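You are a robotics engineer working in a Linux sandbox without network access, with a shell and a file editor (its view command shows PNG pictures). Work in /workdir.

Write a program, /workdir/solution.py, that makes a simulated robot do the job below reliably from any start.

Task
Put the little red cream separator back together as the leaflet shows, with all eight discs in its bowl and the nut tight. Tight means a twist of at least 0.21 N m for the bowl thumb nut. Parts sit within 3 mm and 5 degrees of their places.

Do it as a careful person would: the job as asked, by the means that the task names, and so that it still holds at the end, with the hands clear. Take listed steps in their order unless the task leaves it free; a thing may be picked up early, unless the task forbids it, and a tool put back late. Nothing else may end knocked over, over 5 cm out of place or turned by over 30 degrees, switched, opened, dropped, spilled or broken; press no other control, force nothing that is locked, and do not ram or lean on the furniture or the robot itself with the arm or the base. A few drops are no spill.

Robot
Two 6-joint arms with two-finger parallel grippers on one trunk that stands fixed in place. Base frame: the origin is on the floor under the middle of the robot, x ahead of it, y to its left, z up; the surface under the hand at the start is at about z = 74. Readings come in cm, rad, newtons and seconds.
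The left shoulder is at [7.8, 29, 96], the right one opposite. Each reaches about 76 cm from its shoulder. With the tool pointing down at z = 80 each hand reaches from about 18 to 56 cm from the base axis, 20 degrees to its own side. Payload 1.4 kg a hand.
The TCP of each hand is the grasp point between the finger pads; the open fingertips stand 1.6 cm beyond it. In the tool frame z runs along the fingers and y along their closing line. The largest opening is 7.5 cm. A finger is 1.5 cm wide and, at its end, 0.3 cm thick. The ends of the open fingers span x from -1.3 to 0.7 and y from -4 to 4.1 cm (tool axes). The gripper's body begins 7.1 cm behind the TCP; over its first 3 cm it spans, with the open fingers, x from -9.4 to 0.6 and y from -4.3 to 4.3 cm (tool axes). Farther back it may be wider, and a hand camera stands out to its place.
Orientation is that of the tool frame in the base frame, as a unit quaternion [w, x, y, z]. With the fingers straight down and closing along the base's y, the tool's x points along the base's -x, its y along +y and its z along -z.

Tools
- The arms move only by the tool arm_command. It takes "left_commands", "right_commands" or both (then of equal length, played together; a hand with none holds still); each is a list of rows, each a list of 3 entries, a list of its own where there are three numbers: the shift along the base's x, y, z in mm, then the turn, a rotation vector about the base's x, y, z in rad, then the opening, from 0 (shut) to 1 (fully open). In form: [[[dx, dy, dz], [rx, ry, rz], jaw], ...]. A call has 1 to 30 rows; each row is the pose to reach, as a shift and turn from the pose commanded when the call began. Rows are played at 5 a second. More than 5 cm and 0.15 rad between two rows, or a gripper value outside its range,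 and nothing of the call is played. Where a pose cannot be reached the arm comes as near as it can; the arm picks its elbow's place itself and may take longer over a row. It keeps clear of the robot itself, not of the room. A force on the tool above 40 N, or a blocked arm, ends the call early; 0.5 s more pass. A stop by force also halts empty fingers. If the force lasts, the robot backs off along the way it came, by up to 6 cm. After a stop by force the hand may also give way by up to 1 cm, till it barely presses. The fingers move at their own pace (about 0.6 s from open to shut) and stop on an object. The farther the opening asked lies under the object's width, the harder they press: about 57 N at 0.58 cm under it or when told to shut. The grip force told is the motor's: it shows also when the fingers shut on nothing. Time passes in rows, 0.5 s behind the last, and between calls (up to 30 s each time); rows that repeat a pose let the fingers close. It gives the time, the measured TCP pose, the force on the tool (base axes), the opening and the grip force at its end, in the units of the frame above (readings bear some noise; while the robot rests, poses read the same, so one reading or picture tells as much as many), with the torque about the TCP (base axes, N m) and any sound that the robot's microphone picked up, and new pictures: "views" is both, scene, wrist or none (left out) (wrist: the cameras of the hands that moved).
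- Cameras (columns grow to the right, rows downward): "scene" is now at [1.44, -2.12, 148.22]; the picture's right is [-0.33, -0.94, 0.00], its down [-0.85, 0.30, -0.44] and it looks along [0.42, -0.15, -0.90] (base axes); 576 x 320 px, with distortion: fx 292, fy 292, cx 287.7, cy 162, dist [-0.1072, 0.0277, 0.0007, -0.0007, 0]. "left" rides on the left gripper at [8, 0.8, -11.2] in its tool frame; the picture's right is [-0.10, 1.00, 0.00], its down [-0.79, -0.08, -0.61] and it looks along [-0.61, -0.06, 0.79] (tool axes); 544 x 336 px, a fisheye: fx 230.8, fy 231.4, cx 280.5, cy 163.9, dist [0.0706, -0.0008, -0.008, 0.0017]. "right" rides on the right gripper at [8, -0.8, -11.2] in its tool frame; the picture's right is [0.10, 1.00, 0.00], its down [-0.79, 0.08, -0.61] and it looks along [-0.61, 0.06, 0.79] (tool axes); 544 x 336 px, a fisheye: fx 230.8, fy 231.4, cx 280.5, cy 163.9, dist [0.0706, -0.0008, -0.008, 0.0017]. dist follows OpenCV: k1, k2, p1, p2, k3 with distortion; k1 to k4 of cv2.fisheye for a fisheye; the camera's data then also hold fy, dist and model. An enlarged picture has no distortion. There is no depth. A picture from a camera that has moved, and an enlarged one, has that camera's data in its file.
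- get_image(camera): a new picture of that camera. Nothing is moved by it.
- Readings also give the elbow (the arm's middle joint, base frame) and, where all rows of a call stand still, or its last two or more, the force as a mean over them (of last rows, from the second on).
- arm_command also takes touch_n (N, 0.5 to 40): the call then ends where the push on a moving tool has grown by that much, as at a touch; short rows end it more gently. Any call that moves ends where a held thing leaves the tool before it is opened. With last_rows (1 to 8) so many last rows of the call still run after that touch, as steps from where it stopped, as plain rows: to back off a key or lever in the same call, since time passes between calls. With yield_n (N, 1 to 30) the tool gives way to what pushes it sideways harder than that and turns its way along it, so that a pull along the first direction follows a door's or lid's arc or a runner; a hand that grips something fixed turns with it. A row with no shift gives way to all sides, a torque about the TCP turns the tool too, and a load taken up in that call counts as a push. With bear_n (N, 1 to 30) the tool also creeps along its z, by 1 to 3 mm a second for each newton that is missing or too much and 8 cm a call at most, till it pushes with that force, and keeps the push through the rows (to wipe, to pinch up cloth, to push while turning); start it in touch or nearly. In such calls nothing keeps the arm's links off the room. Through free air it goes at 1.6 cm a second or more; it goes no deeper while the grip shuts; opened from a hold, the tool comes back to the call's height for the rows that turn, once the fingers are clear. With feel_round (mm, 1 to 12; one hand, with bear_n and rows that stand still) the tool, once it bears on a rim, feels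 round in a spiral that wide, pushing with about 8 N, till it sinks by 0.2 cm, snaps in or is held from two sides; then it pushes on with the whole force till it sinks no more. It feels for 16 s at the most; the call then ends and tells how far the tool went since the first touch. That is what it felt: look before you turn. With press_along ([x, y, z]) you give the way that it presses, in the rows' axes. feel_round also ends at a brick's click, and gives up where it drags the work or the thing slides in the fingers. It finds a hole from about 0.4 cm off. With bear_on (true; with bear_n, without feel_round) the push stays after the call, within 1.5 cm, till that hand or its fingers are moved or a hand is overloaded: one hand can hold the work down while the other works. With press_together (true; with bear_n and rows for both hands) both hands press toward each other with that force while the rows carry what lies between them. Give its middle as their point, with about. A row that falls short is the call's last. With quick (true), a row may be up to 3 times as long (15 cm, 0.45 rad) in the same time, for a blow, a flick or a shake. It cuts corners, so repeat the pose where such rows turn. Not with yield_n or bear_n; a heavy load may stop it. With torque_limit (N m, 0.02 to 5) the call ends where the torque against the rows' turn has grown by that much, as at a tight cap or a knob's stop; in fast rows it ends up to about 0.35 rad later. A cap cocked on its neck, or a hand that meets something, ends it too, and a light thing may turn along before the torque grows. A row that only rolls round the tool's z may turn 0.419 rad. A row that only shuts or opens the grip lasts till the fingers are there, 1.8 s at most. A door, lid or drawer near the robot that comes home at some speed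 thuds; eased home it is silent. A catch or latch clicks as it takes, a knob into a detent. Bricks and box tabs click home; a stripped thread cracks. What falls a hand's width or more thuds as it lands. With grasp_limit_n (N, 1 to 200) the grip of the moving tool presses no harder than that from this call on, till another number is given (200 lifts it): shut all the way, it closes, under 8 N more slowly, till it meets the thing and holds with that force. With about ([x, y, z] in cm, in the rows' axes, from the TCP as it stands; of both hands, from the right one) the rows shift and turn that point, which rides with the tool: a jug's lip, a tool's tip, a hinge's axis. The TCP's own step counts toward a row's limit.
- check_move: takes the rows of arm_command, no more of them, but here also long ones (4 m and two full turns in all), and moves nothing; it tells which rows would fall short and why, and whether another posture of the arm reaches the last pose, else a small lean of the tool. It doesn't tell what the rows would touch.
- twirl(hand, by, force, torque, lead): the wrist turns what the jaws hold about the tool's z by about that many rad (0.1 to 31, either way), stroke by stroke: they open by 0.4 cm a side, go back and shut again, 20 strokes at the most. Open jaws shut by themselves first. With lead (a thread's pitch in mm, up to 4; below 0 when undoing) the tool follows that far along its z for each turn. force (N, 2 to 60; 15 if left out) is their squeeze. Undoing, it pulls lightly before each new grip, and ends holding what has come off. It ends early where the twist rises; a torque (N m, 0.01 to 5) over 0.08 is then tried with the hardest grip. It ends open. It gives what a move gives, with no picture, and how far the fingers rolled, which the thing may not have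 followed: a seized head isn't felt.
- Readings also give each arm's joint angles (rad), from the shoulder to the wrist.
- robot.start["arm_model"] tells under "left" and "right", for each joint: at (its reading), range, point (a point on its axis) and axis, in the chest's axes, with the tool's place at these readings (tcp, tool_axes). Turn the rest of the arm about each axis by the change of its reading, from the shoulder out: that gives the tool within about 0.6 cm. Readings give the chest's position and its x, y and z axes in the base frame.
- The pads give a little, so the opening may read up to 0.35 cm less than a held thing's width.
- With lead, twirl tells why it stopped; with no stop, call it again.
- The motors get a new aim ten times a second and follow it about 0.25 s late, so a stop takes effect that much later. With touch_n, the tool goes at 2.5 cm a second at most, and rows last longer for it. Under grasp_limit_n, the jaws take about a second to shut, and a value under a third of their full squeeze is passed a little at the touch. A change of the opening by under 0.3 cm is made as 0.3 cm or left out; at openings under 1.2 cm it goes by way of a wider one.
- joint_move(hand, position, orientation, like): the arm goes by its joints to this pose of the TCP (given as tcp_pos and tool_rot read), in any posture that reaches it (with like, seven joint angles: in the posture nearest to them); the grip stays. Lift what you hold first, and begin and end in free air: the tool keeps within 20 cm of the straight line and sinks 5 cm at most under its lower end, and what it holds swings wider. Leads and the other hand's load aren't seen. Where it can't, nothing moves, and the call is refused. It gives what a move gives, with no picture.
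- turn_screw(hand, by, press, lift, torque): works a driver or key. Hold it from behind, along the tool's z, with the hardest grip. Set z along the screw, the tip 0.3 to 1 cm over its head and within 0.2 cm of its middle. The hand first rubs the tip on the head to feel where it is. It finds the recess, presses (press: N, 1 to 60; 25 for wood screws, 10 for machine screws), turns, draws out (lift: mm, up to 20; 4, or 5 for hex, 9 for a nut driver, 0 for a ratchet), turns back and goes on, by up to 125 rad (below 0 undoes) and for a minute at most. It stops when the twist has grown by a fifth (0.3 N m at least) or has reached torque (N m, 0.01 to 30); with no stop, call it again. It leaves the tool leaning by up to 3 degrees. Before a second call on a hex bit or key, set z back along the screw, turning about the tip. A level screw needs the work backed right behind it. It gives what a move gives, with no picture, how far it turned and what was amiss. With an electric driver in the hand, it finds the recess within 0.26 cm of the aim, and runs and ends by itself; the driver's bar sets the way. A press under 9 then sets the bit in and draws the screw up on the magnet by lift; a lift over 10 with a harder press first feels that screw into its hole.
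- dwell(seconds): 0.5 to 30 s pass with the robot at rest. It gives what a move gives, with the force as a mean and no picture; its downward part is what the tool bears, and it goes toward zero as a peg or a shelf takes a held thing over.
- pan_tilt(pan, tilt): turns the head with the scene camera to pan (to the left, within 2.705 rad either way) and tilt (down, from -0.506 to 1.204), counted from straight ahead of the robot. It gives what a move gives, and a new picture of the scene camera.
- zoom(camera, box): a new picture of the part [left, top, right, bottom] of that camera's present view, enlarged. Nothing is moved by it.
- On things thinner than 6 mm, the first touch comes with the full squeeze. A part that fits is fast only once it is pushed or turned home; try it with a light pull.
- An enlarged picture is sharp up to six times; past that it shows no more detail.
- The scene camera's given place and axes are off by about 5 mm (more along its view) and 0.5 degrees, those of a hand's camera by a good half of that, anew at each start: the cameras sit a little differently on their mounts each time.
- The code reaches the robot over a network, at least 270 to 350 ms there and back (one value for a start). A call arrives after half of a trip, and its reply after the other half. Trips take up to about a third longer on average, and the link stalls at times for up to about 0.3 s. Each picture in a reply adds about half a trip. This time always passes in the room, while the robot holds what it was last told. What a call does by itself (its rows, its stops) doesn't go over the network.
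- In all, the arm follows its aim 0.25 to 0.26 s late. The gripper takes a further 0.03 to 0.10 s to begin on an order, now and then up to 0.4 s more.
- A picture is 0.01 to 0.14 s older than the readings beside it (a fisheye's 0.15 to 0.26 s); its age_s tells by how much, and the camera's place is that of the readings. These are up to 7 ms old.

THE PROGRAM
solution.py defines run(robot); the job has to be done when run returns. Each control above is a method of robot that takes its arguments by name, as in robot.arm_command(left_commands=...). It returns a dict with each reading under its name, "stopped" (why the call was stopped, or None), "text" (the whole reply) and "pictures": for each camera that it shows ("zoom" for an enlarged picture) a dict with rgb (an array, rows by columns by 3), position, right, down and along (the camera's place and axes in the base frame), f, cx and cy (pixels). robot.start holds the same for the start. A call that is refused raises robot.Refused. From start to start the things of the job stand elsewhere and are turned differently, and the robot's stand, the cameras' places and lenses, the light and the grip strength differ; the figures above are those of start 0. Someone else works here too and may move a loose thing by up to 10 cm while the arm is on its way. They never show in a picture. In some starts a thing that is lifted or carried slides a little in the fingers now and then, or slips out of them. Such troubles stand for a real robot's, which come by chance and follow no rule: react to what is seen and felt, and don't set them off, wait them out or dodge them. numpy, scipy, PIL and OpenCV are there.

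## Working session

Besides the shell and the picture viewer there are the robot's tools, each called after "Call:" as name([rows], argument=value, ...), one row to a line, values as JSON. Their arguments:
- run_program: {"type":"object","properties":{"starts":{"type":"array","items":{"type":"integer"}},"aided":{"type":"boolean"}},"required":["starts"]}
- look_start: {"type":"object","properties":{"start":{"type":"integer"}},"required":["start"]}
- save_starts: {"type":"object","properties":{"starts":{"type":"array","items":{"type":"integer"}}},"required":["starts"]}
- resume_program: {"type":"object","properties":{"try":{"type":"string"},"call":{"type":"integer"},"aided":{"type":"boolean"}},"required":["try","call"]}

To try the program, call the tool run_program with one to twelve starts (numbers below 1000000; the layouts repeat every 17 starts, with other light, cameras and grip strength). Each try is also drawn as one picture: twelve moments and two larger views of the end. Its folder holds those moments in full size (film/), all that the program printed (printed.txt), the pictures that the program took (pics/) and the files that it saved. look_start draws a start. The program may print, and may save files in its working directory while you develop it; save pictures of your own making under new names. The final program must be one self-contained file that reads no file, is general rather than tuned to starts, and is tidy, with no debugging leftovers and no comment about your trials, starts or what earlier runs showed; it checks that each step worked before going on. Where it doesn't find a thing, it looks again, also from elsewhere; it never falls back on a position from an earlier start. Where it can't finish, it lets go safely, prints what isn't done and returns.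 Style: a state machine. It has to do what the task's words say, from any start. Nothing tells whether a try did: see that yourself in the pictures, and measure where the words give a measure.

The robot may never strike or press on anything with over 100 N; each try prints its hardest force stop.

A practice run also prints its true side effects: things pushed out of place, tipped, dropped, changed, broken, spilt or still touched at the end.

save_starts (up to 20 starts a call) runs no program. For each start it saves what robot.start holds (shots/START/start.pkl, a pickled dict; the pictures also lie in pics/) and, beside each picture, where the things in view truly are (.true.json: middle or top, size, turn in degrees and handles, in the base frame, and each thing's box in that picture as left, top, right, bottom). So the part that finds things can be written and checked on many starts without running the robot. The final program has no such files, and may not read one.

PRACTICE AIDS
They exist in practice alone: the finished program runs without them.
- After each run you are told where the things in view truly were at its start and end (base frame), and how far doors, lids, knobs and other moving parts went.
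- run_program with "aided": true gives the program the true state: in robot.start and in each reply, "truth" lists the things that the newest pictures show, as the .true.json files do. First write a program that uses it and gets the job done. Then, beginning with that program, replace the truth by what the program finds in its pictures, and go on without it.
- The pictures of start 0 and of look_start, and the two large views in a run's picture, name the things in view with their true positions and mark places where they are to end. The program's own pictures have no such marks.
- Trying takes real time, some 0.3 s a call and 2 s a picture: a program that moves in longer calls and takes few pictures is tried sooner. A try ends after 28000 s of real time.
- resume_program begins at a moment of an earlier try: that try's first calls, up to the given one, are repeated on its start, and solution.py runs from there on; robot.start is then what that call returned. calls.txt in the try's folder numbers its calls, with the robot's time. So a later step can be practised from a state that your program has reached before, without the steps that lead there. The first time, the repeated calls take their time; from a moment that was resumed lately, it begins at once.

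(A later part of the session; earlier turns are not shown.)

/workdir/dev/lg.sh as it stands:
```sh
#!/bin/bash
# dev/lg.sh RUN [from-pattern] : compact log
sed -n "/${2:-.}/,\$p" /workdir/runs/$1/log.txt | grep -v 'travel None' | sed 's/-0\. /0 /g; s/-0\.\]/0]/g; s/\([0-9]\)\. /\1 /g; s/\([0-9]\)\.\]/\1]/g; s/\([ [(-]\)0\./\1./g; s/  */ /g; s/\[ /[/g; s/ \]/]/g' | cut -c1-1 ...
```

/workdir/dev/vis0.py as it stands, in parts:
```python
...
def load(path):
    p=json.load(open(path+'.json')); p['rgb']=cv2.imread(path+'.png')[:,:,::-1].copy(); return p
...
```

```bash
cd /workdir; cat dev/dbg.py | head -120; sed -n 488,512p runs/036_start86/calls.txt | cut -c1-260
```

```text
# ---- dev harness
import pickle, time, zlib, base64, traceback, io
np.set_printoptions(precision=2,suppress=True,linewidth=200)
class Counter:
    def __init__(s,robot,n=0): s._r=robot; s.n=n; s.start=robot.start; s.Refused=robot.Refused; s.clock=0
    def __getattr__(s,name):
        f=getattr(s._r,name)
        def g(**k):
            r=f(**k); REC.append((s.n+1,name,k,{a:b for a,b in r.items() if a!='pictures'})); s.n+=1; s.clock=r.get('clock',s.clock); s.truth=r.get('truth')
            if 'sound' in r.get('text','').lower() or 'heard' in r.get('text','').lower(): LOG.append(f"   [{s.n}] SOUND "+' | '.join(l for l in r['text'].split('\n') if 'sound' in l.lower() or 'heard' in l.lower())[:200])
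            if r.get('stopped') and 'by as much as was asked' not in r['stopped']: LOG.append(f"   [{s.n}] STOP "+str(r['stopped'])[:200])
            return r
        return g
LOG=[]; REC=[]
def fmt(x):
    if isinstance(x,Fit): return 'fit(%.2f/%d %s %s)'%(x.support,x.count,x.twist[:3].round(2),(x.twist[3:]/DEG).round(1))
    if isinstance(x,np.ndarray) and x.shape==(6,): return '%s %s'%(x[:3].round(2),(x[3:]/DEG).round(1))
    if isinstance(x,(list,tuple)): return ' '.join(fmt(y) for y in x)
    if isinstance(x,float): return '%.2f'%x
    return str(x)
TRUE_NAME={'thumb nut':'nut','float':'float','tank':'tank','plug':'plug'}
def truth_text(job,truth,what):
    if not truth or job.part is None: return ''
    if isinstance(truth,dict): truth=sum([v if isinstance(v,list) else [v] for v in truth.values()],[])
    if job.part.kind is NUT and not job.load and job.turned is not None: return ' '+' '.join('%s%s t%s y%s'%(t['name'][5:],np.array(t['centre']),t.get('tilt'),t.get('yaw')) for t in truth if isinstance(t,dict) and t.get('name') in('bowl base','bowl hood'))
    body=job.held if job.load else job.part; name=job.part.kind.name
    if what in('inspect','around','near','elsewhere','closely'):
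        near=job.lost_at if job.lost_at is not None else body.middle
        return ' TRUE '+' '.join('%s t%s'%(t['centre'],t.get('tilt')) for t in truth if isinstance(t,dict) and TRUE_NAME.get(name,name) in t.get('name','') and 'centre' in t and not any(np.linalg.norm(q.middle-t['centre'])<1.6 and q.sure and q.lean<.1 and q is not job.world.parts[-1] for q in job.world.parts))
    c=[t for t in truth if isinstance(t,dict) and TRUE_NAME.get(name,name) in t.get('name','') and 'centre' in t and (name!='float' or 'chamber' not in t['name'])]
    if not c: return ''
    t=min(c,key=lambda t:np.linalg.norm(np.array(t['centre'])-body.middle))
    return ' T%s t%s y%s'%((np.array(t['centre'])-body.middle).round(2),t.get('tilt'),t.get('yaw'))+(' z%s'%t.get('foot_top_z') if what=='verify' else '')
def note(job,*what):
    n=job.robot.n; items=[]; tail=''
    for x in what:
        if isinstance(x,Picture):
            a=x.source if isinstance(x.source,Arm) else None
            d=dict(rgb=x.rgb,T=x.T.copy(),f=x.focal,c=x.centre,lens=x.lens,k=x.k,what=what[0],parts=[(p.kind.name,p.T.copy(),p.holder is not None) for p in job.world.parts],held=(job.part.kind.name,job.held.T) if job.load else None,tool=a.tool if a else None,width=a.width if a else None)
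            d['rgb']=cv2.imencode('.png',x.rgb)[1].tobytes(); d['truth']=job.robot.__dict__.get('truth')
            pickle.dump(d,open(f'p{n:04d}.pkl','wb')); tail=truth_text(job,d['truth'],what[0])
        else: items.append(fmt(x))
    a=job.arm
    if a is not None and what[0] in('descend','closed','lifted','inserted','twist'): items.append('F%s g%.0f'%(np.array(a.reply[a.side+'_force']).round(0),a.reply.get(a.side+'_grip_force',0))+(' L'+fmt(a.lead) if what[0]=='lifted' and job.part.kind is TANK else ''))
    LOG.append(f"  [{n} {job.robot.clock:.0f}s] "+' '.join(items)+tail)
Job.note=note
def statics():
    S={'k'+k.name:k for k in KINDS}; S.update({'p'+k.name:k.pieces for k in KINDS}); S.update({'s%d'%i:s for i,s in enumerate(STEPS)}); S.update(LEAFLET=LEAFLET,PEG=PEG,BARS=BARS,SOCKET=SOCKET,ringshape=RING.shape)
    S.update({'c'+n:v for n,v in globals().items() if isinstance(v,type) and n in('Job','World','Belief','Head','Arm','Part','Body','Plan','Kinematics','Calibration','Picture','Grip','Step')}); return S
def freeze(job):
    S={id(v):k for k,v in statics().items()}; S[id(job.robot)]='robot'
    class P(pickle.Pickler):
        def persistent_id(s,o):
            if isinstance(o,Picture): return 'view' if o is job.world.head.view else 'none'
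            if isinstance(o,np.ndarray) and o.dtype==np.uint8 and o.ndim==3: return 'img%d,%d'%o.shape[:2]
            return S.get(id(o))
    b=io.BytesIO(); v=job.world.head.view; pickle.dump(None if v is None else dict(position=v.T[:3,3],right=v.T[:3,0],down=v.T[:3,1],along=v.T[:3,2],f=v.focal[0],fy=v.focal[1],cx=v.centre[0],cy=v.centre[1],model=v.lens,dist=v.k),b); P(b).dump(job); return zlib.compress(b.getvalue())
def thaw(blob,robot):
    b=io.BytesIO(zlib.decompress(blob)); v=pickle.load(b); S=statics(); S['robot']=robot; S['none']=None
    if v: S['view']=Picture({**v,'rgb':np.zeros((320,576,3),np.uint8)})
    class U(pickle.Unpickler):
        def persistent_load(s,k): return np.zeros((*map(int,k[3:].split(',')),3),np.uint8) if k.startswith('img') else S[k]
    job=U(b).load()
    if v: S['view'].source=job.world.head
    return job
_route=route
def route(world,arm,goal,load=None):
    legs=_route(world,arm,goal,load); tips=np.vstack([finger_points(arm.width)]+([load.points()] if load else [])); j=arm.trajectory(legs) if DEEP else None
    if DEEP:
        T=arm.calibration.true_poses(j,0.0); g=np.minimum(hand_clearance(world,arm,T,arm.width),clearance(world,apply_all(T,tips)))
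        if g.min()<min(g[0],g[-1],1.5)-.4: LOG.append('   ROUTE gap %.1f (ends %.1f %.1f)'%(g.min(),g[0],g[-1]))
    return legs
CAP=15500; RESUME=None; STOP_AT=None; HOOK=None; DEEP=True
def last_look(job):
    if not job.robot.start.get('truth'): return
    for tilt in (.38,.5,.7):
        p=job.world.stand.position; r=job.robot.pan_tilt(pan=float(np.arctan2(p[1],p[0])),tilt=tilt); t=r.get('truth') or []
        if isinstance(t,dict): t=sum([v if isinstance(v,list) else [v] for v in t.values()],[])
        LOG.append('END '+'; '.join('%s %s t%s y%s'%(x['name'],x['centre'],x.get('tilt'),x.get('yaw')) for x in t if isinstance(x,dict) and 'centre' in x and ('disc' not in x['name'] or level_distance(np.array(x['centre']),p)>1)))
def run(robot):
    if RESUME:
        n,name,blob=RESUME; robot=Counter(robot,n); job=thaw(base64.b64decode(blob),robot); state=getattr(job,name)
    else:
        robot=Counter(robot); job=Job(robot); state=job.survey
    t0=time.time(); end='done'
    try:
        if HOOK: state=HOOK(job,state)
        while state:
            name=state.__name__; k=len(STEPS)-len(job.steps)
            if name in('choose','insert','tighten','release','verify','grasp','align','aim','brace','reach_nut','screw','recover','back_off','look_around','inspect','hand_over'): open(f's{robot.n:04d}_{k}-{name}.bin','wb').write(freeze(job))
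            if time.time()-t0>CAP: end='TIMECAP'; break
            if name=='choose' and STOP_AT is not None and k>=STOP_AT: end='stopped'; break
            if name=='approach' and job.plan: LOG.append(f"== step {k} {job.step.kind.name} {job.arm.side} cost {job.plan.cost:.1f}{' GIVE' if job.plan.target is None else '' if job.plan.to_seat else ' RELAY'} tilt {angle_between(job.plan.hold[:3,2],-UP)/DEG:.0f} at {job.part.position} lean {job.part.lean/DEG:.0f}")
            elif name not in('choose','grasp','lift','carry','align','aim','insert','release','verify','next_step'): LOG.append('-> '+name)
            try: state=state()
            except Slipped: state=job.recover
            except (Blocked,robot.Refused) as e:
                state=job.back_off if job.steps else None
                LOG.append('   BLOCKED '+repr(e)[:200]+' '+traceback.format_exc().split(', in ')[-1].split()[0]+(' lead '+fmt(twist_to(job.arm.read,job.arm.commanded))+' | '.join(l for l in job.arm.reply['text'].split('\n') if 'reach' in l)[:200] if job.arm else ''))
            except Failure as f: end='FAILURE '+str(f); LOG.append(end); state=job.give_up(f)
            open('log.txt','w').write('\n'.join(LOG)+'\n')
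        last_look(job)
    except Exception: end='CRASH '+traceback.format_exc()[-700:]
    pickle.dump((({a:b for a,b in robot.start.items() if a!='pictures'}),REC),open('rec.pkl','wb'))
    LOG.append(end); open('log.txt','w').write('\n'.join(LOG)+'\n')
    print(end,'| step',len(STEPS)-len(job.steps),'setbacks',sum('setback' in l for l in LOG),'real %.0f s'%(time.time()-t0))
488 1246.7 s arm_command
489 1250.2 s arm_command
490 1255.9 s arm_command
491 1257.0 s arm_command
492 1258.5 s arm_command
493 1261.6 s arm_command
494 1268.2 s arm_command
495 1270.3 s arm_command
496 1274.8 s arm_command
497 1275.1 s zoom
498 1282.9 s arm_command
499 1284.6 s arm_command
500 1285.0 s zoom
501 1292.6 s arm_command
502 1294.7 s arm_command
503 1295.1 s zoom
504 1297.5 s arm_command
505 1299.8 s arm_command
506 1301.9 s arm_command
507 1303.6 s arm_command
508 1305.8 s arm_command
509 1307.9 s arm_command
510 1313.6 s arm_command
511 1315.5 s arm_command
512 1320.7 s arm_command
```

```bash
cd /workdir; cat dev/src/f_plan.py
```

```text
# ---------------------------------------------------------------- choosing grips and ways

HEADINGS = np.arange(-180, 180, 10) * DEG
TILTS = np.arange(0, 61, 5) * DEG               # of the fingers against a part's axis
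RIGHTING_TILTS = np.arange(-50, 61, 5) * DEG    # the same for a part that leans far
GIVING_TILTS = np.arange(100, 261, 10) * DEG    # and for one that is held out to the other hand
CRUISE = MAT + 12.5         # nothing loose stands this tall
DECK = (16.5, 86.5)         # front and top of the plate that bears the arms
DETOUR = 6.0                # cost of setting a part down on its way, for the other arm
STAND_OFF = 6.0             # from which the hands come together to pass a part


@dataclass
class Plan:
    cost: float
    arm: Arm
    grip: Grip
    hold: np.ndarray        # the tool in the part's frame
    contact: np.ndarray     # where the pads touch the part, in the tool frame
    target: np.ndarray      # the part where it is put; None if it is handed over
    to_seat: bool = True    # or only to a place on the mat, for the other arm


def clearance(world, points, radii=0.0, without=()):
    """For each row of points, the least gap between balls round them and the things in the room."""
    gaps = (world.leaflet.distance(points) - radii).min(-1)
    low, high = points.reshape(-1, 3).min(0), points.reshape(-1, 3).max(0)
    for body in world.bodies(without):
        if level_distance(np.clip(body.middle, low, high), body.middle) < 19:
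            gaps = np.minimum(gaps, (body.distance_from_above(points) - radii).min(-1))
    return gaps


def robot_clearance(world, arm, points, radii):
    """For each row of points, the least gap between balls round them and the rest of the robot."""
    gaps = [np.maximum(points[..., 0] - DECK[0], points[..., 2] - DECK[1]),
            np.maximum(level_distance(points, arm.turret) - 5.5, points[..., 2] - 101)]
    for other, (tool, width) in world.bracing.items():
        if other is not arm:
            (centres,), other_radii = other.balls(tool[None])
            gaps.append((np.linalg.norm(points[..., None, :] - centres, axis=-1) - 1.25 * other_radii).min(-1))
            gaps.append(gripper_body(tool, width, palm=False).distance(points))
    return (np.min(gaps, 0) - radii).min(-1)


def hand_clearance(world, arm, tools, opening, touched=()):
    """Gap round the hand and wrist at each of the tool poses.  The fingers may come near what is touched."""
    centres, radii = arm.balls(tools)
    fingers = apply_all(tools, finger_points(opening))
    return np.min([clearance(world, centres, radii), clearance(world, fingers, without=touched),
                   robot_clearance(world, arm, centres, radii), robot_clearance(world, arm, fingers, 0.0),
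                   (centres[..., 2] - radii).min(1) - MAT], 0)


def contact_at(grip, tilt):
    return pad_contact(grip.depth, tilt if TILTS[0] <= tilt <= TILTS[-1] else 0.0)


def holds(grip, side=1, tilts=TILTS):
    """Tool poses in a part's frame: tilts by headings."""
    axes = tool_axes(*[angles.ravel() for angles in np.meshgrid(HEADINGS, tilts)]).reshape(len(tilts), -1, 3, 3)
    contacts = np.array([[contact_at(grip, tilt)] for tilt in tilts])
    return pose(UP * grip.height + side * grip.wall * axes[..., 1], axes) @ pose(-contacts)


def posture_costs(q, margin):
    costs = 4 * np.maximum(1 - margin / 0.3, 0) ** 2 + 0.6 * q[:, 5] ** 2 + 2.4 * (q[:, 4] - np.pi / 2) ** 2
    return np.where(margin > 0.03, costs, np.inf)


def gap_costs(gaps):
    return np.where(gaps > 0.2, 4 * np.maximum(1.3 - gaps, 0) ** 2, np.inf)


def pose_costs(world, arm, tools, rise, opening, touched):
    """How awkward it is to come down by rise to each of the tool poses; infinite where it can't be done."""
    shape, tools = tools.shape[:-2], tools.reshape(-1, 4, 4)
    q, margin = arm.joints_for(tools)
    costs = posture_costs(q, np.minimum(margin, arm.joints_for(raised(tools, rise))[1]))
    able = costs < np.inf
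    if able.any():
        costs[able] += gap_costs(hand_clearance(world, arm, tools[able], opening, touched))
    return costs.reshape(shape)


def lowest_tip(tools, opening):
    """The height of the fingers' lowest point at each of the tool poses."""
    return (tools[..., 2, :3] @ finger_points(opening).T).min(-1) + tools[..., 2, 3]


def floor_under(part):
    return min(MAT, part.bottom)


def grip_height(part, grip):
    return apply(part.T, UP * grip.height)[2]


def over_grip(part, grip):
    """How far the part reaches up over the place where it is gripped."""
    return part.kind.shape.height - grip.height if grip.wall else part.top - grip_height(part, grip)


def grip_for(part, grips=GRIPS):
    """The part's grip; a thin part that lies on the table is taken with the very tips."""
    if part.kind is RING and part.lean > 6 * DEG and part.bottom < MAT + 3:
        return PINCH
    grip = grips[part.kind]
    room = grip_height(part, grip) - floor_under(part)
    return replace(grip, depth=room, tilt=0, press=0.3 * (room < 0.6)) if room < grip.depth else grip


def pick_rise(part):
    """Height over the grip from which the hand looks at a part, and by which it lifts it."""
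    return max(over_grip(part, GRIPS[part.kind]) + 3.0, 4.5 if part.kind is PLUG else 3.5)


def pick_costs(world, arm, part, grip, tools, failed):
    """How awkward it is to take the part up with each of the holds; worse if a like plan has failed."""
    touched = [part, part.holder] + world.tower * world.on_tower(part)
    picks = part.T @ tools
    costs = pose_costs(world, arm, picks, pick_rise(part), grip.opening, touched)
    slope = 0.0 if grip.wall else np.abs(picks[..., 2, 1])
    sunk = np.maximum(floor_under(part) - lowest_tip(picks, grip.width), 0)
    costs += np.where((slope < 0.45) & (sunk < 0.5), 20 * slope ** 2 + 10 * sunk ** 2, np.inf)
    if part.kind is RING and part.holder:
        askew = np.abs(np.cos(HEADINGS + yaw_of(part.T) - yaw_of(part.holder.T)))
        costs += np.where(askew < 0.6, 30 * askew ** 2, np.inf)     # the fingers have to close between its bars
    for plan in failed:
        costs += 2.0 * (plan.arm is arm) * (np.linalg.norm((tools - plan.hold)[..., :3, :3], axis=(-2, -1)) < 0.5)
    return costs


def way_out(world, arm, part):
    """The level shift that draws a gripped part away from under its neighbour's rim."""
    shifts = np.vstack([np.zeros(3)] + [Lathe.revolve((reach, 0), HEADINGS[::3]) for reach in (1, 2, 3)])
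    own, fingers = [clearance(world, points + shifts[:, None] + 0.2 * UP, without=world.fixtures)
                    for points in (part.points(), apply(arm.tool, finger_points(arm.width)))]
    if own[0] > 0.8 or world.on_tower(part) or world.holders_at(part.position) and part.lean < 5 * DEG:
        return shifts[0]
    return shifts[np.argmax(np.minimum(own, fingers + 1).clip(None, 1.5) - 0.15 * np.linalg.norm(shifts, axis=1))]


def tilt_costs(grip, tilts):
    return ((tilts[:, None] / DEG - grip.tilt) / 15) ** 2


def cheapest(costs):
    return np.unravel_index(costs.argmin(), costs.shape)


def best_plan(world, arm, part, target, rise, keep_bearing, failed):
    """The best way for the arm to take the part to the target, or None."""
    grip, best = grip_for(part), None
    tilts = TILTS if grip.wall or part.lean < 25 * DEG else RIGHTING_TILTS
    for side in (-1, 1) if grip.wall else (1,):
        tools = holds(grip, side, tilts)
        puts = pose_costs(world, arm, target @ tools, rise, grip.opening, world.tower + [part])
        costs = pick_costs(world, arm, part, grip, tools, failed) + tilt_costs(grip, tilts)
        costs += puts if keep_bearing else puts.min(1, keepdims=True)
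        if len(part.pieces) > 1:
            costs[:, -side * np.sin(HEADINGS) > 0.9] = np.inf       # the tube is there
        tilt, heading = cheapest(costs)
        if costs[tilt, heading] < (best.cost if best else np.inf):
            turned = 0.0 if keep_bearing else HEADINGS[puts[tilt].argmin()] - HEADINGS[heading]
            best = Plan(costs[tilt, heading], arm, grip, tools[tilt, heading], contact_at(grip, tilts[tilt]),
                        target @ spin(turned))
    return best


def seat_costs(world, arm, kind, target, rise):
    """How awkward it is for the arm to bring a part down to the target with each of the usual holds."""
    grip = GRIPS[kind]
    return pose_costs(world, arm, target @ holds(grip), rise, grip.opening, world.tower) + tilt_costs(grip, TILTS)


def best_giving(world, arm, part, target, rise, failed):
    """The best way for the arm to take a fallen part up so that its top stays free for the other hand, or None."""
    grip = grip_for(part, GIVING_GRIPS)
    tools = holds(grip, 1, GIVING_TILTS)
    costs = pick_costs(world, arm, part, grip, tools, failed) + 4 * (1 - tools[..., 2, 2])
    costs += 8 * (1 + (part.T @ tools)[..., 2, 2])
    costs += min(seat_costs(world, world.other_arm(arm), part.kind, target, rise).min(), DETOUR)
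    best = cheapest(costs)
    return Plan(costs[best], arm, grip, tools[best], contact_at(grip, np.pi), None) if costs[best] < np.inf else None


def hands_gap(giver, giver_opening, taker, taker_opening, tools):
    """The gap between two hands, for each of the taker's tool poses in the giver's tool frame."""
    own, other = hand_balls(giver.mount), hand_balls(taker.mount)
    gaps = []
    for poses, opening, balls, near in ((tools, taker_opening, other, giver_opening),
                                        (inverse(tools), giver_opening, own, taker_opening)):
        body = gripper_body(np.eye(4), near)
        gaps += [body.distance(apply_all(poses, finger_points(opening))).min(1),
                 (body.distance(apply_all(poses, balls[:, :3])) - balls[:, 3]).min(1) - 1]
    between = np.linalg.norm(apply_all(tools, other[:, :3])[:, :, None] - own[:, :3], axis=-1)
    return np.min(gaps + [(between - other[:, 3:] - own[:, 3]).min((1, 2)) - 1], 0)


def best_exchange(world, giver, load, kind, target, rise):
    """Where the giver's tool best holds out its load, and the other arm's plan to take that to the target; or None."""
    taker, grip = world.other_arm(giver), GRIPS[kind]
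    puts = seat_costs(world, taker, kind, target, rise)
    wishes = np.minimum(puts.min(1), DETOUR + (TILTS / (15 * DEG)) ** 2)[:, None]
    tools = (load.T @ holds(grip)).reshape(-1, 4, 4)
    gaps = [hands_gap(giver, giver.width + wider, taker, opening, backed(tools, distance))
            for wider, opening, distance in ((0, grip.opening, 0), (0, grip.opening, 1.5), (1.4, grip.width, 0))]
    hold_costs = (gap_costs(np.min(gaps, 0)).reshape(len(TILTS), -1) + wishes).ravel()
    options = np.argsort(hold_costs + np.repeat(np.arange(len(TILTS)) % 2 * 100, len(HEADINGS)))[:40]
    places = np.array(list(itertools.product(range(26, 48, 7), range(-14, 15, 7), range(89, 112, 7))), float)
    axes = tool_axes(*np.array(list(itertools.product(range(-120, 121, 20), range(30, 111, 20)))).T * DEG)
    offers = (pose(places[:, None, None], axes[:, None]) @ spin(HEADINGS[::3])).reshape(-1, 4, 4)
    offer_costs = posture_costs(*giver.kinematics.solve(offers)) + 0.1 * (offers[:, 2, 3] - MAT)
    good = np.argsort(offer_costs)[:6000]
    offers = offers[good]
    costs = np.stack([posture_costs(*taker.kinematics.solve(offers @ tools[k])) + hold_costs[k] + offer_costs[good]
                      for k in options], 1)
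    for ranks in np.split(np.argsort(costs, None)[:6000], 20):
        offer, option = np.unravel_index(ranks, costs.shape)
        takes = offers[offer] @ tools[options[option]]
        totals = costs[offer, option] + sum(pose_costs(world, arm, backed(poses, back), 2.0, FULL_OPENING, ()) / 2
                                            for arm, poses in ((giver, offers[offer]), (taker, takes))
                                            for back in (0, STAND_OFF))
        if totals.min() < np.inf:
            tilt, heading = divmod(options[option[totals.argmin()]], len(HEADINGS))
            plan = Plan(puts[tilt].min(), taker, grip, holds(grip)[tilt, heading], contact_at(grip, TILTS[tilt]),
                        target @ spin(HEADINGS[puts[tilt].argmin()] - HEADINGS[heading]))
            return offers[offer[totals.argmin()]], plan
    return None


def best_view(world, part, attempt):
    """The arm and the tool pose from which it best looks at the part, however that lies; or None."""
    tilts = TILTS[:10:3]
    height = 2 * np.hypot(part.kind.shape.radius, part.kind.shape.height / 2) + 3 - (part.middle[2] - MAT)
    height = max(height, part.top - part.middle[2] + 5.5)
    tools = np.array([backed(pose(part.middle, tool_axes(HEADINGS, tilt)), height / np.cos(tilt)) for tilt in tilts])
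    best = np.inf, None
    for arm in world.arms:
        costs = pose_costs(world, arm, tools, 2.0, FULL_OPENING, [part]) + (tilts[:, None] / (20 * DEG)) ** 2
        costs += 1.5 * np.cos(3 * HEADINGS + 2 * attempt)       # from another side each time
        eyes = (tools @ arm.mount)[..., :3, 3].reshape(-1, 3)
        costs += 10 * sum(body.hides(eyes, part.middle + UP) for body in world.bodies([part])).reshape(costs.shape)
        best = min(best, (costs.min(), (arm, tools[cheapest(costs)])), key=lambda option: option[0])
    return best[1]


def free_places(world, part):
    """Places on the mat in front of the stand with room for the part and the fingers, best first."""
    places = world.stand.position + Lathe.revolve((12, 0), np.arange(120, 271, 10) * DEG)
    gaps = clearance(world, places[:, None] + UP, part.kind.shape.radius, without=[part])
    return [places[k] for k in np.argsort(0.01 * places[:, 1] - np.minimum(gaps, 3)) if gaps[k] > 1.5]


def resting_pose(world, arm, part, load):
    """Where the arm can set its load down as upright as may be: on a free place, or else where the part has been."""
    places = free_places(world, part)[:8]
    if not places:
        return part.T
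    axes = tool_axes(*np.array(list(itertools.product(HEADINGS[::2], np.arange(-30, 46, 15) * DEG))).T)
    poses = pose(rotation=axes) @ load.T
    points = apply_all(poses, Body(load.pieces, np.eye(4)).points())
    poses = pose(np.array(places)[:, None] - np.c_[points.mean(1)[:, :2], points[..., 2].min(1)]) @ poses
    costs = pose_costs(world, arm, poses @ inverse(load.T), 3.0, arm.width + 1.5, ())
    costs += 30 * np.minimum(1 - poses[..., 2, 2], 0.4) + 0.1 * np.arange(len(places))[:, None]
    return poses[cheapest(costs)] if costs.min() < np.inf else part.T


def best_nudge(world, ring, seat, attempt):
    """The arm and the tool pose, in the seat's frame, that best close along the ring's slope; or None."""
    tools = holds(NUDGE)
    slope = unit(ring.axis * [1, 1, 0]) @ turn(UP * np.sin(2 * attempt) * 10 * DEG)
    askew = 1 - ((seat @ tools)[..., :3, 1] @ slope) ** 2
    best = np.inf, None
    for arm in world.arms:
        costs = pose_costs(world, arm, seat @ tools, 5.0, NUDGE.opening, world.tower + [ring])
        costs += tilt_costs(NUDGE, TILTS) + 20 * askew
        best = min(best, (costs.min(), (arm, tools[cheapest(costs)])), key=lambda option: option[0])
    return best[1]


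def best_stroke(world, arm, nut, touched):
    """The worth and the tool poses, in the nut's frame, of the arm's best clockwise stroke round the nut."""
    grip, best = GRIPS[NUT], (0.0, None)
    tools = holds(grip)[TILTS < 40 * DEG]
    costs = pose_costs(world, arm, nut @ tools, 2.5, grip.opening, touched)
    for tilt, first in zip(*np.nonzero(costs < 6)):
        turns = np.arange(first, first - 19, -1)
        turns = turns[:np.r_[costs[tilt, turns] < 6, False].argmin()]
        worth = (len(turns) - 1) * (1 - 0.08 * costs[tilt, turns].mean()) * np.cos(TILTS[tilt])
        best = max(best, (worth, tools[tilt, turns]), key=lambda option: option[0])
    return best


def best_brace(world, hood, nut, touched):
    """The arm that holds the hood from the side, its tool pose in the hood's frame, and the arm that turns the nut."""
    best = 0.0, None
    for (arm, turner), (height, tilt) in itertools.product((world.arms, world.arms[::-1]),
                                                           ((1.2, 80), (1.5, 85), (2.4, 88))):
        tools = pose(UP * height, tool_axes(HEADINGS, tilt * DEG)) @ pose((0, 0, -0.85))
        costs = pose_costs(world, arm, hood.T @ tools, 5.0, FULL_OPENING, [hood])
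        if costs.min() < np.inf:
            world.bracing = {arm: (hood.T @ tools[costs.argmin()], GRIPS[HOOD].width)}
            worth = best_stroke(world, turner, nut, touched)[0] / (1 + 0.06 * costs.min())
            best = max(best, (worth, (arm, tools[costs.argmin()], turner)), key=lambda option: option[0])
            world.bracing = {}
    return best[1]


def route(world, arm, goal, load=None):
    """Legs that go up, across and down to the goal, as low as is safe.  load: a held body, in the tool frame."""
    start = arm.tool
    tips = np.vstack([finger_points(arm.width)] + ([load.points()] if load else []))
    best = -np.inf, None
    for extra in np.arange(0, 25, 3):
        rises = [np.clip(CRUISE + extra - apply(T, tips)[:, 2].min(), 0, 25) for T in (start, goal)]
        if level_distance(goal[:3, 3], start[:3, 3]) < 2.5:
            rises = [extra, extra]
        rises[1] = max(rises[1], 2.0 if load else 0.0)
        legs = [(raised(start, rises[0]), True, FAST), (raised(goal, rises[1]), False, FAST), (goal, True, BRISK)]
        joints = arm.trajectory(legs)
        tools = arm.calibration.true_poses(np.linspace(joints[:-1], joints[1:], 3)[:2].reshape(-1, 6), 0.0)
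        tools = np.concatenate([[start, goal], tools])
        gaps = np.minimum(hand_clearance(world, arm, tools, arm.width), clearance(world, apply_all(tools, tips)))
        away = [level_distance(tools[:, :3, 3], T[:3, 3]) for T in (start, goal)]
        spare = (gaps - np.min([gaps[k] - 0.3 + 0.5 * away[k] for k in (0, 1)], 0).clip(None, 2.5)).min()
        if spare >= 0:
            return legs
        best = max(best, (spare, legs), key=lambda option: option[0])
    return best[1]
```

```bash
cd /workdir/dev; dev=1; ./build.sh >/dev/null 2>&1; cd /workdir/dev; cat > t71.py <<'E'
import pickle,numpy as np
np.set_printoptions(precision=2,suppress=True,linewidth=200)
st,R=pickle.load(open('/workdir/runs/036_start86/rec.pkl','rb'))
print(np.array(st['arm_model']['right']['range']))
for n,name,k,r in R:
    if n in(493,494,495,496,509,510,511,512) and name=='arm_command':
        rows=k.get('right_commands') or k.get('left_commands')
        print(n,list(k),len(rows),r['stopped'],np.array(r['right_joint angles']),r['right_tcp_pos'])
        if n in(494,510): print([l for l in r['text'].split('\n') if 'reach' in l])
E
python3 t71.py; cat build.sh; ./lg.sh 036_start86 | grep '== step'; ./lg.sh 036_start86 | grep -c .
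```

```text
[[-2.58  3.02]
 [-1.54  2.06]
 [ 0.    0.  ]
 [ 0.03  3.05]
 [-1.54  1.54]
 [ 0.03  3.11]
 [-2.06  2.06]]
493 ['right_commands'] 11 None [ 0.67  0.56  0.    2.19 -1.11  1.93  0.07] [51.66, -1.29, 92.03]
494 ['right_commands'] 30 None [ 0.3   0.9   0.    0.49  1.55  1.05 -1.94] [54.3, -10.24, 99.42]
['right hand out of reach, approached as far as the arm can: row 25 (row 25: joint 4 at its end (1 is at the shoulder); short by 0.4 cm and 0.035 rad)']
495 ['right_commands'] 5 None [ 0.3   0.91  0.    0.37  1.54  1.05 -1.96] [55.94, -9.49, 102.73]
496 ['right_commands'] 16 None [ 0.3   0.75  0.    1.4   1.33  1.05 -1.98] [40.57, -14.18, 84.07]
509 ['right_commands'] 6 None [ 0.31  0.8   0.    1.33  1.37  1.07 -2.01] [40.99, -13.92, 83.58]
510 ['right_commands'] 30 None [ 0.43  0.8   0.    0.34  1.55  1.52 -0.62] [50.27, -11.41, 106.75]
['right hand out of reach, approached as far as the arm can: row 22 (row 22: joint 4 at its end (1 is at the shoulder); short by 0.3 cm and 0.07 rad)']
511 ['right_commands'] 4 None [ 0.43  0.74  0.    0.44  1.52  1.52 -0.62] [49.53, -11.82, 107.12]
512 ['right_commands'] 21 None [0.57 0.76 0.   0.77 1.35 1.94 0.89] [47.89, -6.69, 97.92]
#!/bin/bash
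# usage: dev/build.sh [extra files appended]
cd /workdir; cat dev/src/*.py > dev/core.py; cat dev/core.py "$@" > solution.py; python3 -m py_compile solution.py
== step 0 bowl base left cost .8 tilt 25 at [58.04 11.53 74.9] lean 0
== step 1 bowl ring left cost 3.5 tilt 25 at [58.29 20.01 75.9] lean 0
== step 2 cone disc left cost .8 tilt 25 at [42.86 11.86 76.1] lean 0
== step 3 cone disc left cost .8 tilt 25 at [35.41 11.75 76.1] lean 0
== step 4 cone disc left cost .8 tilt 25 at [42.74 19.8 76.1] lean 0
== step 5 cone disc left cost .8 tilt 25 at [35.26 19.74 76.1] lean 0
== step 6 cone disc left cost .8 tilt 25 at [42.67 27.86 76.1] lean 0
== step 7 cone disc left cost .8 tilt 25 at [35.16 27.76 76.1] lean 0
== step 8 cone disc left cost .8 tilt 25 at [42.56 35.86 76.1] lean 0
== step 9 cone disc left cost .8 tilt 25 at [35.05 35.77 76.1] lean 0
== step 10 dividing disc left cost .8 tilt 25 at [50.41 19.91 76.1] lean 0
== step 11 bowl hood left cost .8 tilt 25 at [58.6 32.55 74.9] lean 0
== step 12 thumb nut left cost 2.8 tilt 25 at [48.36 34.92 74.9] lean 0
== step 13 skim milk spout right cost 8.8 tilt 30 at [37.31 -16.76 74.9] lean 0
== step 13 skim milk spout right cost 10.8 tilt 30 at [37.31 -16.76 74.9] lean 0
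== step 13 skim milk spout right cost 13.7 tilt 30 at [37.14 -16.69 74.9] lean 0
== step 14 cream spout right cost 1.9 tilt 30 at [49.35 -16.61 74.9] lean 0
== step 15 float chamber right cost 1.9 tilt 30 at [33.71 -44.59 74.9] lean 0
== step 16 float right cost 1.6 tilt 35 at [59.83 -14.5 74.9] lean 0
== step 17 tank right cost .3 tilt 40 at [54.28 -45.89 76.09] lean 12
== step 18 plug right cost 2.6 tilt 55 at [60.01 -23.99 74.9] lean 0
461
```

```bash
cd /workdir/dev; cat > t72.py <<'E'
import pickle,numpy as np,glob
for f in sorted(glob.glob('/workdir/runs/03[26]_start*/rec.pkl')+glob.glob('/workdir/runs/029_start*/rec.pkl')):
    st,R=pickle.load(open(f,'rb'))
    for n,name,k,r in R:
        if 'out of reach' in r['text']:
            rows=k.get('right_commands') or k.get('left_commands')
            print(f.split('/')[-2],n,len(rows),r['stopped'],[l[58:230] for l in r['text'].split('\n') if 'out of reach' in l])
E
python3 t72.py | head -40; cat src/e_world.py
```

```text
029_start35 455 30 None [' row 24 (row 24: joint 4 at its end (1 is at the shoulder); short by 0.7 cm and 0.052 rad)']
029_start35 467 30 None [' row 21 (row 21: joint 4 at its end (1 is at the shoulder); short by 0.4 cm and 0.07 rad)']
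032_start69 466 30 None [' row 25 (row 25: joint 4 at its end (1 is at the shoulder); short by 0.4 cm and 0.035 rad)']
032_start69 478 30 None [' row 21 (row 21: joint 4 at its end (1 is at the shoulder); short by 0.6 cm and 0.14 rad)']
032_start76 296 29 None [' row 21 (row 21: the arm would meet the other arm; short by 0.0 cm and 0.105 rad)']
032_start76 298 23 None [' row 1 (row 1: the arm would meet the other arm; short by 0.3 cm and 0.017 rad)']
032_start82 394 12 None [' row 7 (row 7: the arm would meet the other arm; short by 0.1 cm and 0.052 rad)']
032_start82 396 23 None [' row 1 (row 1: the arm would meet the other arm; short by 0.3 cm and 0.017 rad)']
036_start86 494 30 None [' row 25 (row 25: joint 4 at its end (1 is at the shoulder); short by 0.4 cm and 0.035 rad)']
036_start86 510 30 None [' row 22 (row 22: joint 4 at its end (1 is at the shoulder); short by 0.3 cm and 0.07 rad)']

# ---------------------------------------------------------------- the things on the table

GOOD_FIT = 0.42     # share of an outline that has to lie on edges
CHANCE_FIT = 0.2    # and the share that does so by chance


class Part(Body):
    """A part with its estimated pose."""

    def __init__(self, kind, T):
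        super().__init__(kind.pieces, T)
        self.kind = kind
        self.holder = None
        self.seated = False
        self.sure = not kind.tumbles        # whether it is known which way up it lies

    @property
    def good_fit(self):
        """The share of its outline that has to lie on edges; where the base lies, its tube mirrors the mat."""
        return 0.28 if self.kind is BASE and self.lean > 45 * DEG else GOOD_FIT

    def doubt(self):
        self.sure = not self.kind.tumbles

    def correct(self, step):
        self.T = motion(step, self.position) @ self.T
        if self.holder:
            self.holder.T[:2, 3] = self.position[:2]

    def rates(self, pivot):
        return {self: carried(pivot - self.position)}


class World:
    """Where the parts are, kept up to date from pictures."""

    def __init__(self, robot):
        self.belief = Belief()
        self.head = Head(robot, self.belief)
        self.arms = [Arm(robot, side, self.belief) for side in ("left", "right")]
        self.parts, self.fixtures = [], []
        self.leaflet = None
        self.doubts = []        # places where a part seemed to lie and could not be taken
        self.bracing = {}       # an arm that holds something still for the other, with its tool pose and opening

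    def other_arm(self, arm):
        return self.arms[arm is self.arms[0]]

    def of_kind(self, kind):
        return [part for part in self.parts if part.kind is kind]

    @property
    def stand(self):
        return self.of_kind(STAND)[0]

    @property
    def tower(self):
        return [part for part in self.parts if part.seated]

    @property
    def rim(self):
        """The topmost of the tower's wide parts."""
        return [part for part in self.tower if part.kind.shape.radius > 5][-1]

    def on_tower(self, part):
        return bool(level_distance(part.position, self.stand.position) < 3)

    def put_in_holder(self, part):
        part.holder = Body(part.kind.holder, pose((*part.position[:2], MAT)) @ spin(yaw_of(self.stand.T)))

    def take_out(self, part):
        """The part is no longer where the map has it; its holder stays."""
        self.parts.remove(part)
        if part.holder:
            self.fixtures.append(part.holder)
        part.holder = None

    def put_down(self, part):
        """The part has been let go at about its pose."""
        for holder in self.holders_at(part.position) * part.sure:
            self.fixtures.remove(holder)
            part.holder = holder
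        self.parts.append(part)
        self.belief.loosen(part, self.resting_spread(part, True))

    def bodies(self, without=()):
        holders = [part.holder for part in self.parts if part.holder]
        return [body for body in self.parts + holders + self.fixtures if body not in without]

    def screens(self, picture, subjects):
        """What may hide the subjects in the picture."""
        def cone(body):
            way = body.middle - picture.eye
            return way, np.linalg.norm(body.points() - body.middle, axis=1).max() / np.linalg.norm(way)

        cones = [cone(subject) for subject in subjects]
        screens = [body for body in self.bodies(subjects) for way, size in [cone(body)]
                   if any(angle_between(way, other) < size + other_size for other, other_size in cones)]
        hands = [arm for arm in self.arms if arm is picture.source or arm in self.bracing]
        return screens + [gripper_body(arm.tool, arm.width) for arm in hands]

    def seen_rates(self, picture, part, pivot):
        """How errors make the part seem displaced in the picture."""
        rates = {member: -block for member, block in picture.source.camera_rates(pivot).items()}
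        return {**rates, **(part.rates(pivot) if part else {})}

    @staticmethod
    def fit_noise(picture, pivot):
        way = pivot - picture.eye
        distance = np.linalg.norm(way)
        return spread(np.array([0.001, 0.001, 0.003]) * distance, 0.3 * DEG, swing(UP, way))

    def take_in(self, picture, rates, prior, fit):
        self.belief.update(rates, prior, fit)
        picture.T = picture.source.camera

    def fit(self, picture, part, others=(), tries=2):
        """Fits a part to the picture.  Returns the rates and the prior that go with the fit, too."""
        pivot = part.middle
        rates = self.seen_rates(picture, part, pivot)
        prior = self.belief.uncertainty(rates) + self.fit_noise(picture, pivot)
        return rates, prior, match(picture, [part], self.screens(picture, [part]) + list(others), pivot, prior, tries)

    def observe(self, picture, part, others=(), tries=2):
        """Fits a part to the picture and learns from it if the fit is good."""
        rates, prior, fit = self.fit(picture, part, others, tries)
        if fit.support > part.good_fit:
            self.take_in(picture, rates, prior, fit)
        return fit

    def in_view(self, picture, count):
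        """The parts that show best in the picture."""
        parts = [part for part in self.parts if picture.shows(picture.project(part.middle), 15)
                 and (part.middle - picture.eye) @ picture.T[:3, 2] > 3]
        parts.sort(key=lambda part: np.linalg.norm(part.middle - picture.eye) / np.sqrt(part.kind.shape.radius))
        return parts[:count]

    def locate_camera(self, picture):
        """Finds a camera's pose from all the parts that it shows.  Returns whether that worked."""
        parts = self.in_view(picture, 9)
        if not parts:
            return False
        pivot = np.mean([part.middle for part in parts], 0)
        rates = self.seen_rates(picture, None, pivot)
        noise = spread(0.3, 0.7 * DEG)
        prior = self.belief.uncertainty({**rates, **self.stand.rates(pivot)}) + noise
        fit = match(picture, parts, self.screens(picture, parts), pivot, prior, tries=6)
        if fit.support < 0.3:
            return False
        self.take_in(picture, {**rates, **self.stand.rates(pivot)}, prior, fit)
        return sum(self.observe(picture, part, tries=1).support > GOOD_FIT for part in parts[:6]) >= 2

    # ------------------------------------------------------------ finding parts

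    @staticmethod
    def resting_spread(part, leaning):
        turns = part.kind.turns
        if leaning:
            return spread(0.5, [7 * DEG, 7 * DEG, turns], part.T[:3, :3])
        return spread([0.5, 0.5, 0.1 if part.kind is BASE else 0.03], [0.3 * DEG, 0.3 * DEG, turns])

    @staticmethod
    def turned_right(picture, kind, T):
        """The pose, turned so that a spout's tube or the stand's label lies where the picture has it."""
        if len(kind.pieces) == 1:
            return T
        angles = np.arange(-180, 180, 2) * DEG
        if kind is STAND:
            angles, colour = np.arange(120, 241) * DEG, "red"
            points = Lathe.revolve((5.45, 4), np.linspace(-32, 32, 33) * DEG)
        else:
            colour = kind.colour
            points = np.array([(x, y, 2.5 - x / 9) for x in np.arange(6, 11.1, 0.5) for y in (-0.5, 0, 0.5)])
        poses = T @ spin(angles)
        places = apply_all(poses, points)
        shown = picture.coloured(picture.project(places), colour) != (kind is STAND)
        hidden = Body(solid(kind.shape), T).hides(places.reshape(-1, 3), picture.eye).reshape(shown.shape)
        scores = np.where(hidden, 0.4, shown).mean(1)
        return poses[np.convolve(np.pad(scores, 3, "wrap"), np.ones(7), "valid").argmax()]

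    def may_lie(self, part, leaning):
        """Tells whether the place is free; once a holder has been emptied, no more holders are assumed."""
        kind = part.kind
        if kind.holder and self.fixtures and not leaning and not self.holders_at(part.position):
            return False
        if sum(level_distance(place, part.middle) < 2 for place in self.doubts) > 1:
            return False
        shares = (1.0, 0.3) if leaning else (0.75, 0.75)
        if any(level_distance(other.middle, part.middle) < np.dot(shares, (other.kind.shape.radius, kind.shape.radius))
               for other in self.parts):
            return False
        if not leaning:
            return True
        gap = min(body.distance(part.points()).min() for body in self.fixtures + [self.leaflet])
        return gap > -0.7 and (gap < 0.7 or part.bottom < MAT + 1.0)

    def mistaken(self, picture, part):
        """Tells whether a known part of the same colour fills most of the part's place in the picture."""
        behind = picture.eye + 1.4 * (part.surface(picture.eye) - picture.eye)
        return any(other.hides(behind, picture.eye).mean() > 0.6
                   for other in self.parts if other.kind.colour == part.kind.colour)

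    def holders_at(self, position):
        return [holder for holder in self.fixtures if level_distance(holder.position, position) < 1.5]

    def sightings(self, picture, kind, centre, reach, leaning):
        """Parts of a kind that the picture seems to show round the centre, each with its support."""
        level = centre * [1, 1, 0] + UP * MAT
        if leaning:
            heights = (0, 1.2) if kind.holder else (-0.4,)      # caught on a holder; partly off the mat
            guesses = [pose(level + UP * height) @ T for T in kind.attitudes() for height in heights]
        else:
            guesses = [pose(level + UP * kind.rest)]
        likely = [option for guess in guesses
                  for option in search(picture, kind, guess, reach, kind.count + 1, 0.25 * leaning)]
        parts = (Part(kind, T) for _, T in sorted(likely, key=lambda option: -option[0]))
        parts = (part for part in parts
                 if self.may_lie(part, leaning) and not (leaning and self.mistaken(picture, part)))
        found = []
        for part in itertools.islice(parts, 80):
            part.T = self.turned_right(picture, kind, part.T)
            if kind.holder and not leaning:
                self.put_in_holder(part)
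            screens = [body for body in self.screens(picture, [part]) + [part.holder, self.leaflet]
                       if body and (leaning or getattr(body, "kind", None) is not kind)]
            prior = self.resting_spread(part, leaning) + self.fit_noise(picture, part.middle)
            fit = match(picture, [part], screens, part.middle, prior, tries=int(leaning))
            shown = fit.count / len(part.outline(picture.eye)[0])
            if fit.support > part.good_fit and shown > 0.45:
                part.T = motion(fit.twist, part.middle) @ part.T
                support = coverage(picture, part, screens)[0] if leaning else fit.support
                if support > part.good_fit:
                    found.append((support - 0.1 * (1 - shown), part, picture, leaning))
        return found

    def missing(self):
        return [kind for kind in KINDS if len(self.of_kind(kind)) < kind.count]

    def admit(self, sightings):
        """Takes the best sightings of missing parts whose places are free into the map."""
        for _, part, picture, leaning in sorted(sightings, key=lambda sighting: -sighting[0]):
            if part.kind in self.missing() and self.may_lie(part, leaning):
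                picture.T = picture.source.camera
                if part.holder:
                    self.fixtures = [body for body in self.fixtures if body not in self.holders_at(part.position)]
                if not leaning:
                    part.T = pose((*part.position[:2], MAT + part.kind.rest)) @ spin(yaw_of(part.T))
                self.parts.append(part)
                self.belief.renew(part, self.resting_spread(part, leaning))
                self.observe(picture, part, tries=1)

    def find_in(self, pictures, centre, reach):
        """Looks for all missing parts: first upright, then leaning."""
        for leaning in (False, True):
            self.admit([sighting for kind in self.missing() for picture in pictures
                        for sighting in self.sightings(picture, kind, centre, reach, leaning)])
        return not self.missing()

    def identify(self, picture, part):
        """Finds in a close picture how the part lies: so as to explain the most edges.  Returns whether it is there."""
        self.take_out(part)
        known = len(self.parts)
        self.admit([((share - CHANCE_FIT) * length * (1.0 if leaning else 1.1), seen, picture, leaning)
                    for leaning in (False, True)
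                    for _, seen, *_ in self.sightings(picture, part.kind, part.middle, (2.4, 2.4), leaning)
                    for share, length in [coverage(picture, seen, self.screens(picture, [seen]))]])
        for found in self.parts[known:]:
            found.sure = True
        if len(self.parts) == known:
            self.doubts.append(part.middle)
        return len(self.parts) > known

    def find_tower(self):
        """Looks with the scene camera where the tower has been moved to.  Returns whether it was found."""
        tower, stand, rim = [part for part in self.parts if self.on_tower(part)], self.stand, self.rim
        picture = self.head.look(rim.middle, 60)
        screens = self.bodies(tower)
        prior = spread([0.7, 0.7, 0.2], np.array([0.3, 0.3, 8]) * DEG)
        best = GOOD_FIT, None
        for _, T in search(picture, rim.kind, rim.T, (13, 13), 2):
            move = self.turned_right(picture, STAND, T @ inverse(rim.T) @ stand.T @ spin(-yaw_of(stand.T)))
            move = move @ inverse(stand.T)
            pivot = apply(move, stand.position)
            fit = match(picture, displaced(tower, move), screens, pivot, prior)
            best = max(best, (fit.support, motion(fit.twist, pivot) @ move), key=lambda option: option[0])
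        if best[1] is None:
            return False
        for part in tower:
            part.T = best[1] @ part.T
        self.belief.renew(stand, spread([0.6, 0.6, 0.2], np.array([0.4, 0.4, 3]) * DEG))
        for part in tower[1:]:
            self.belief.renew(part, spread(0.05, 0.5 * DEG), stand.rates(part.position))
        return True
```

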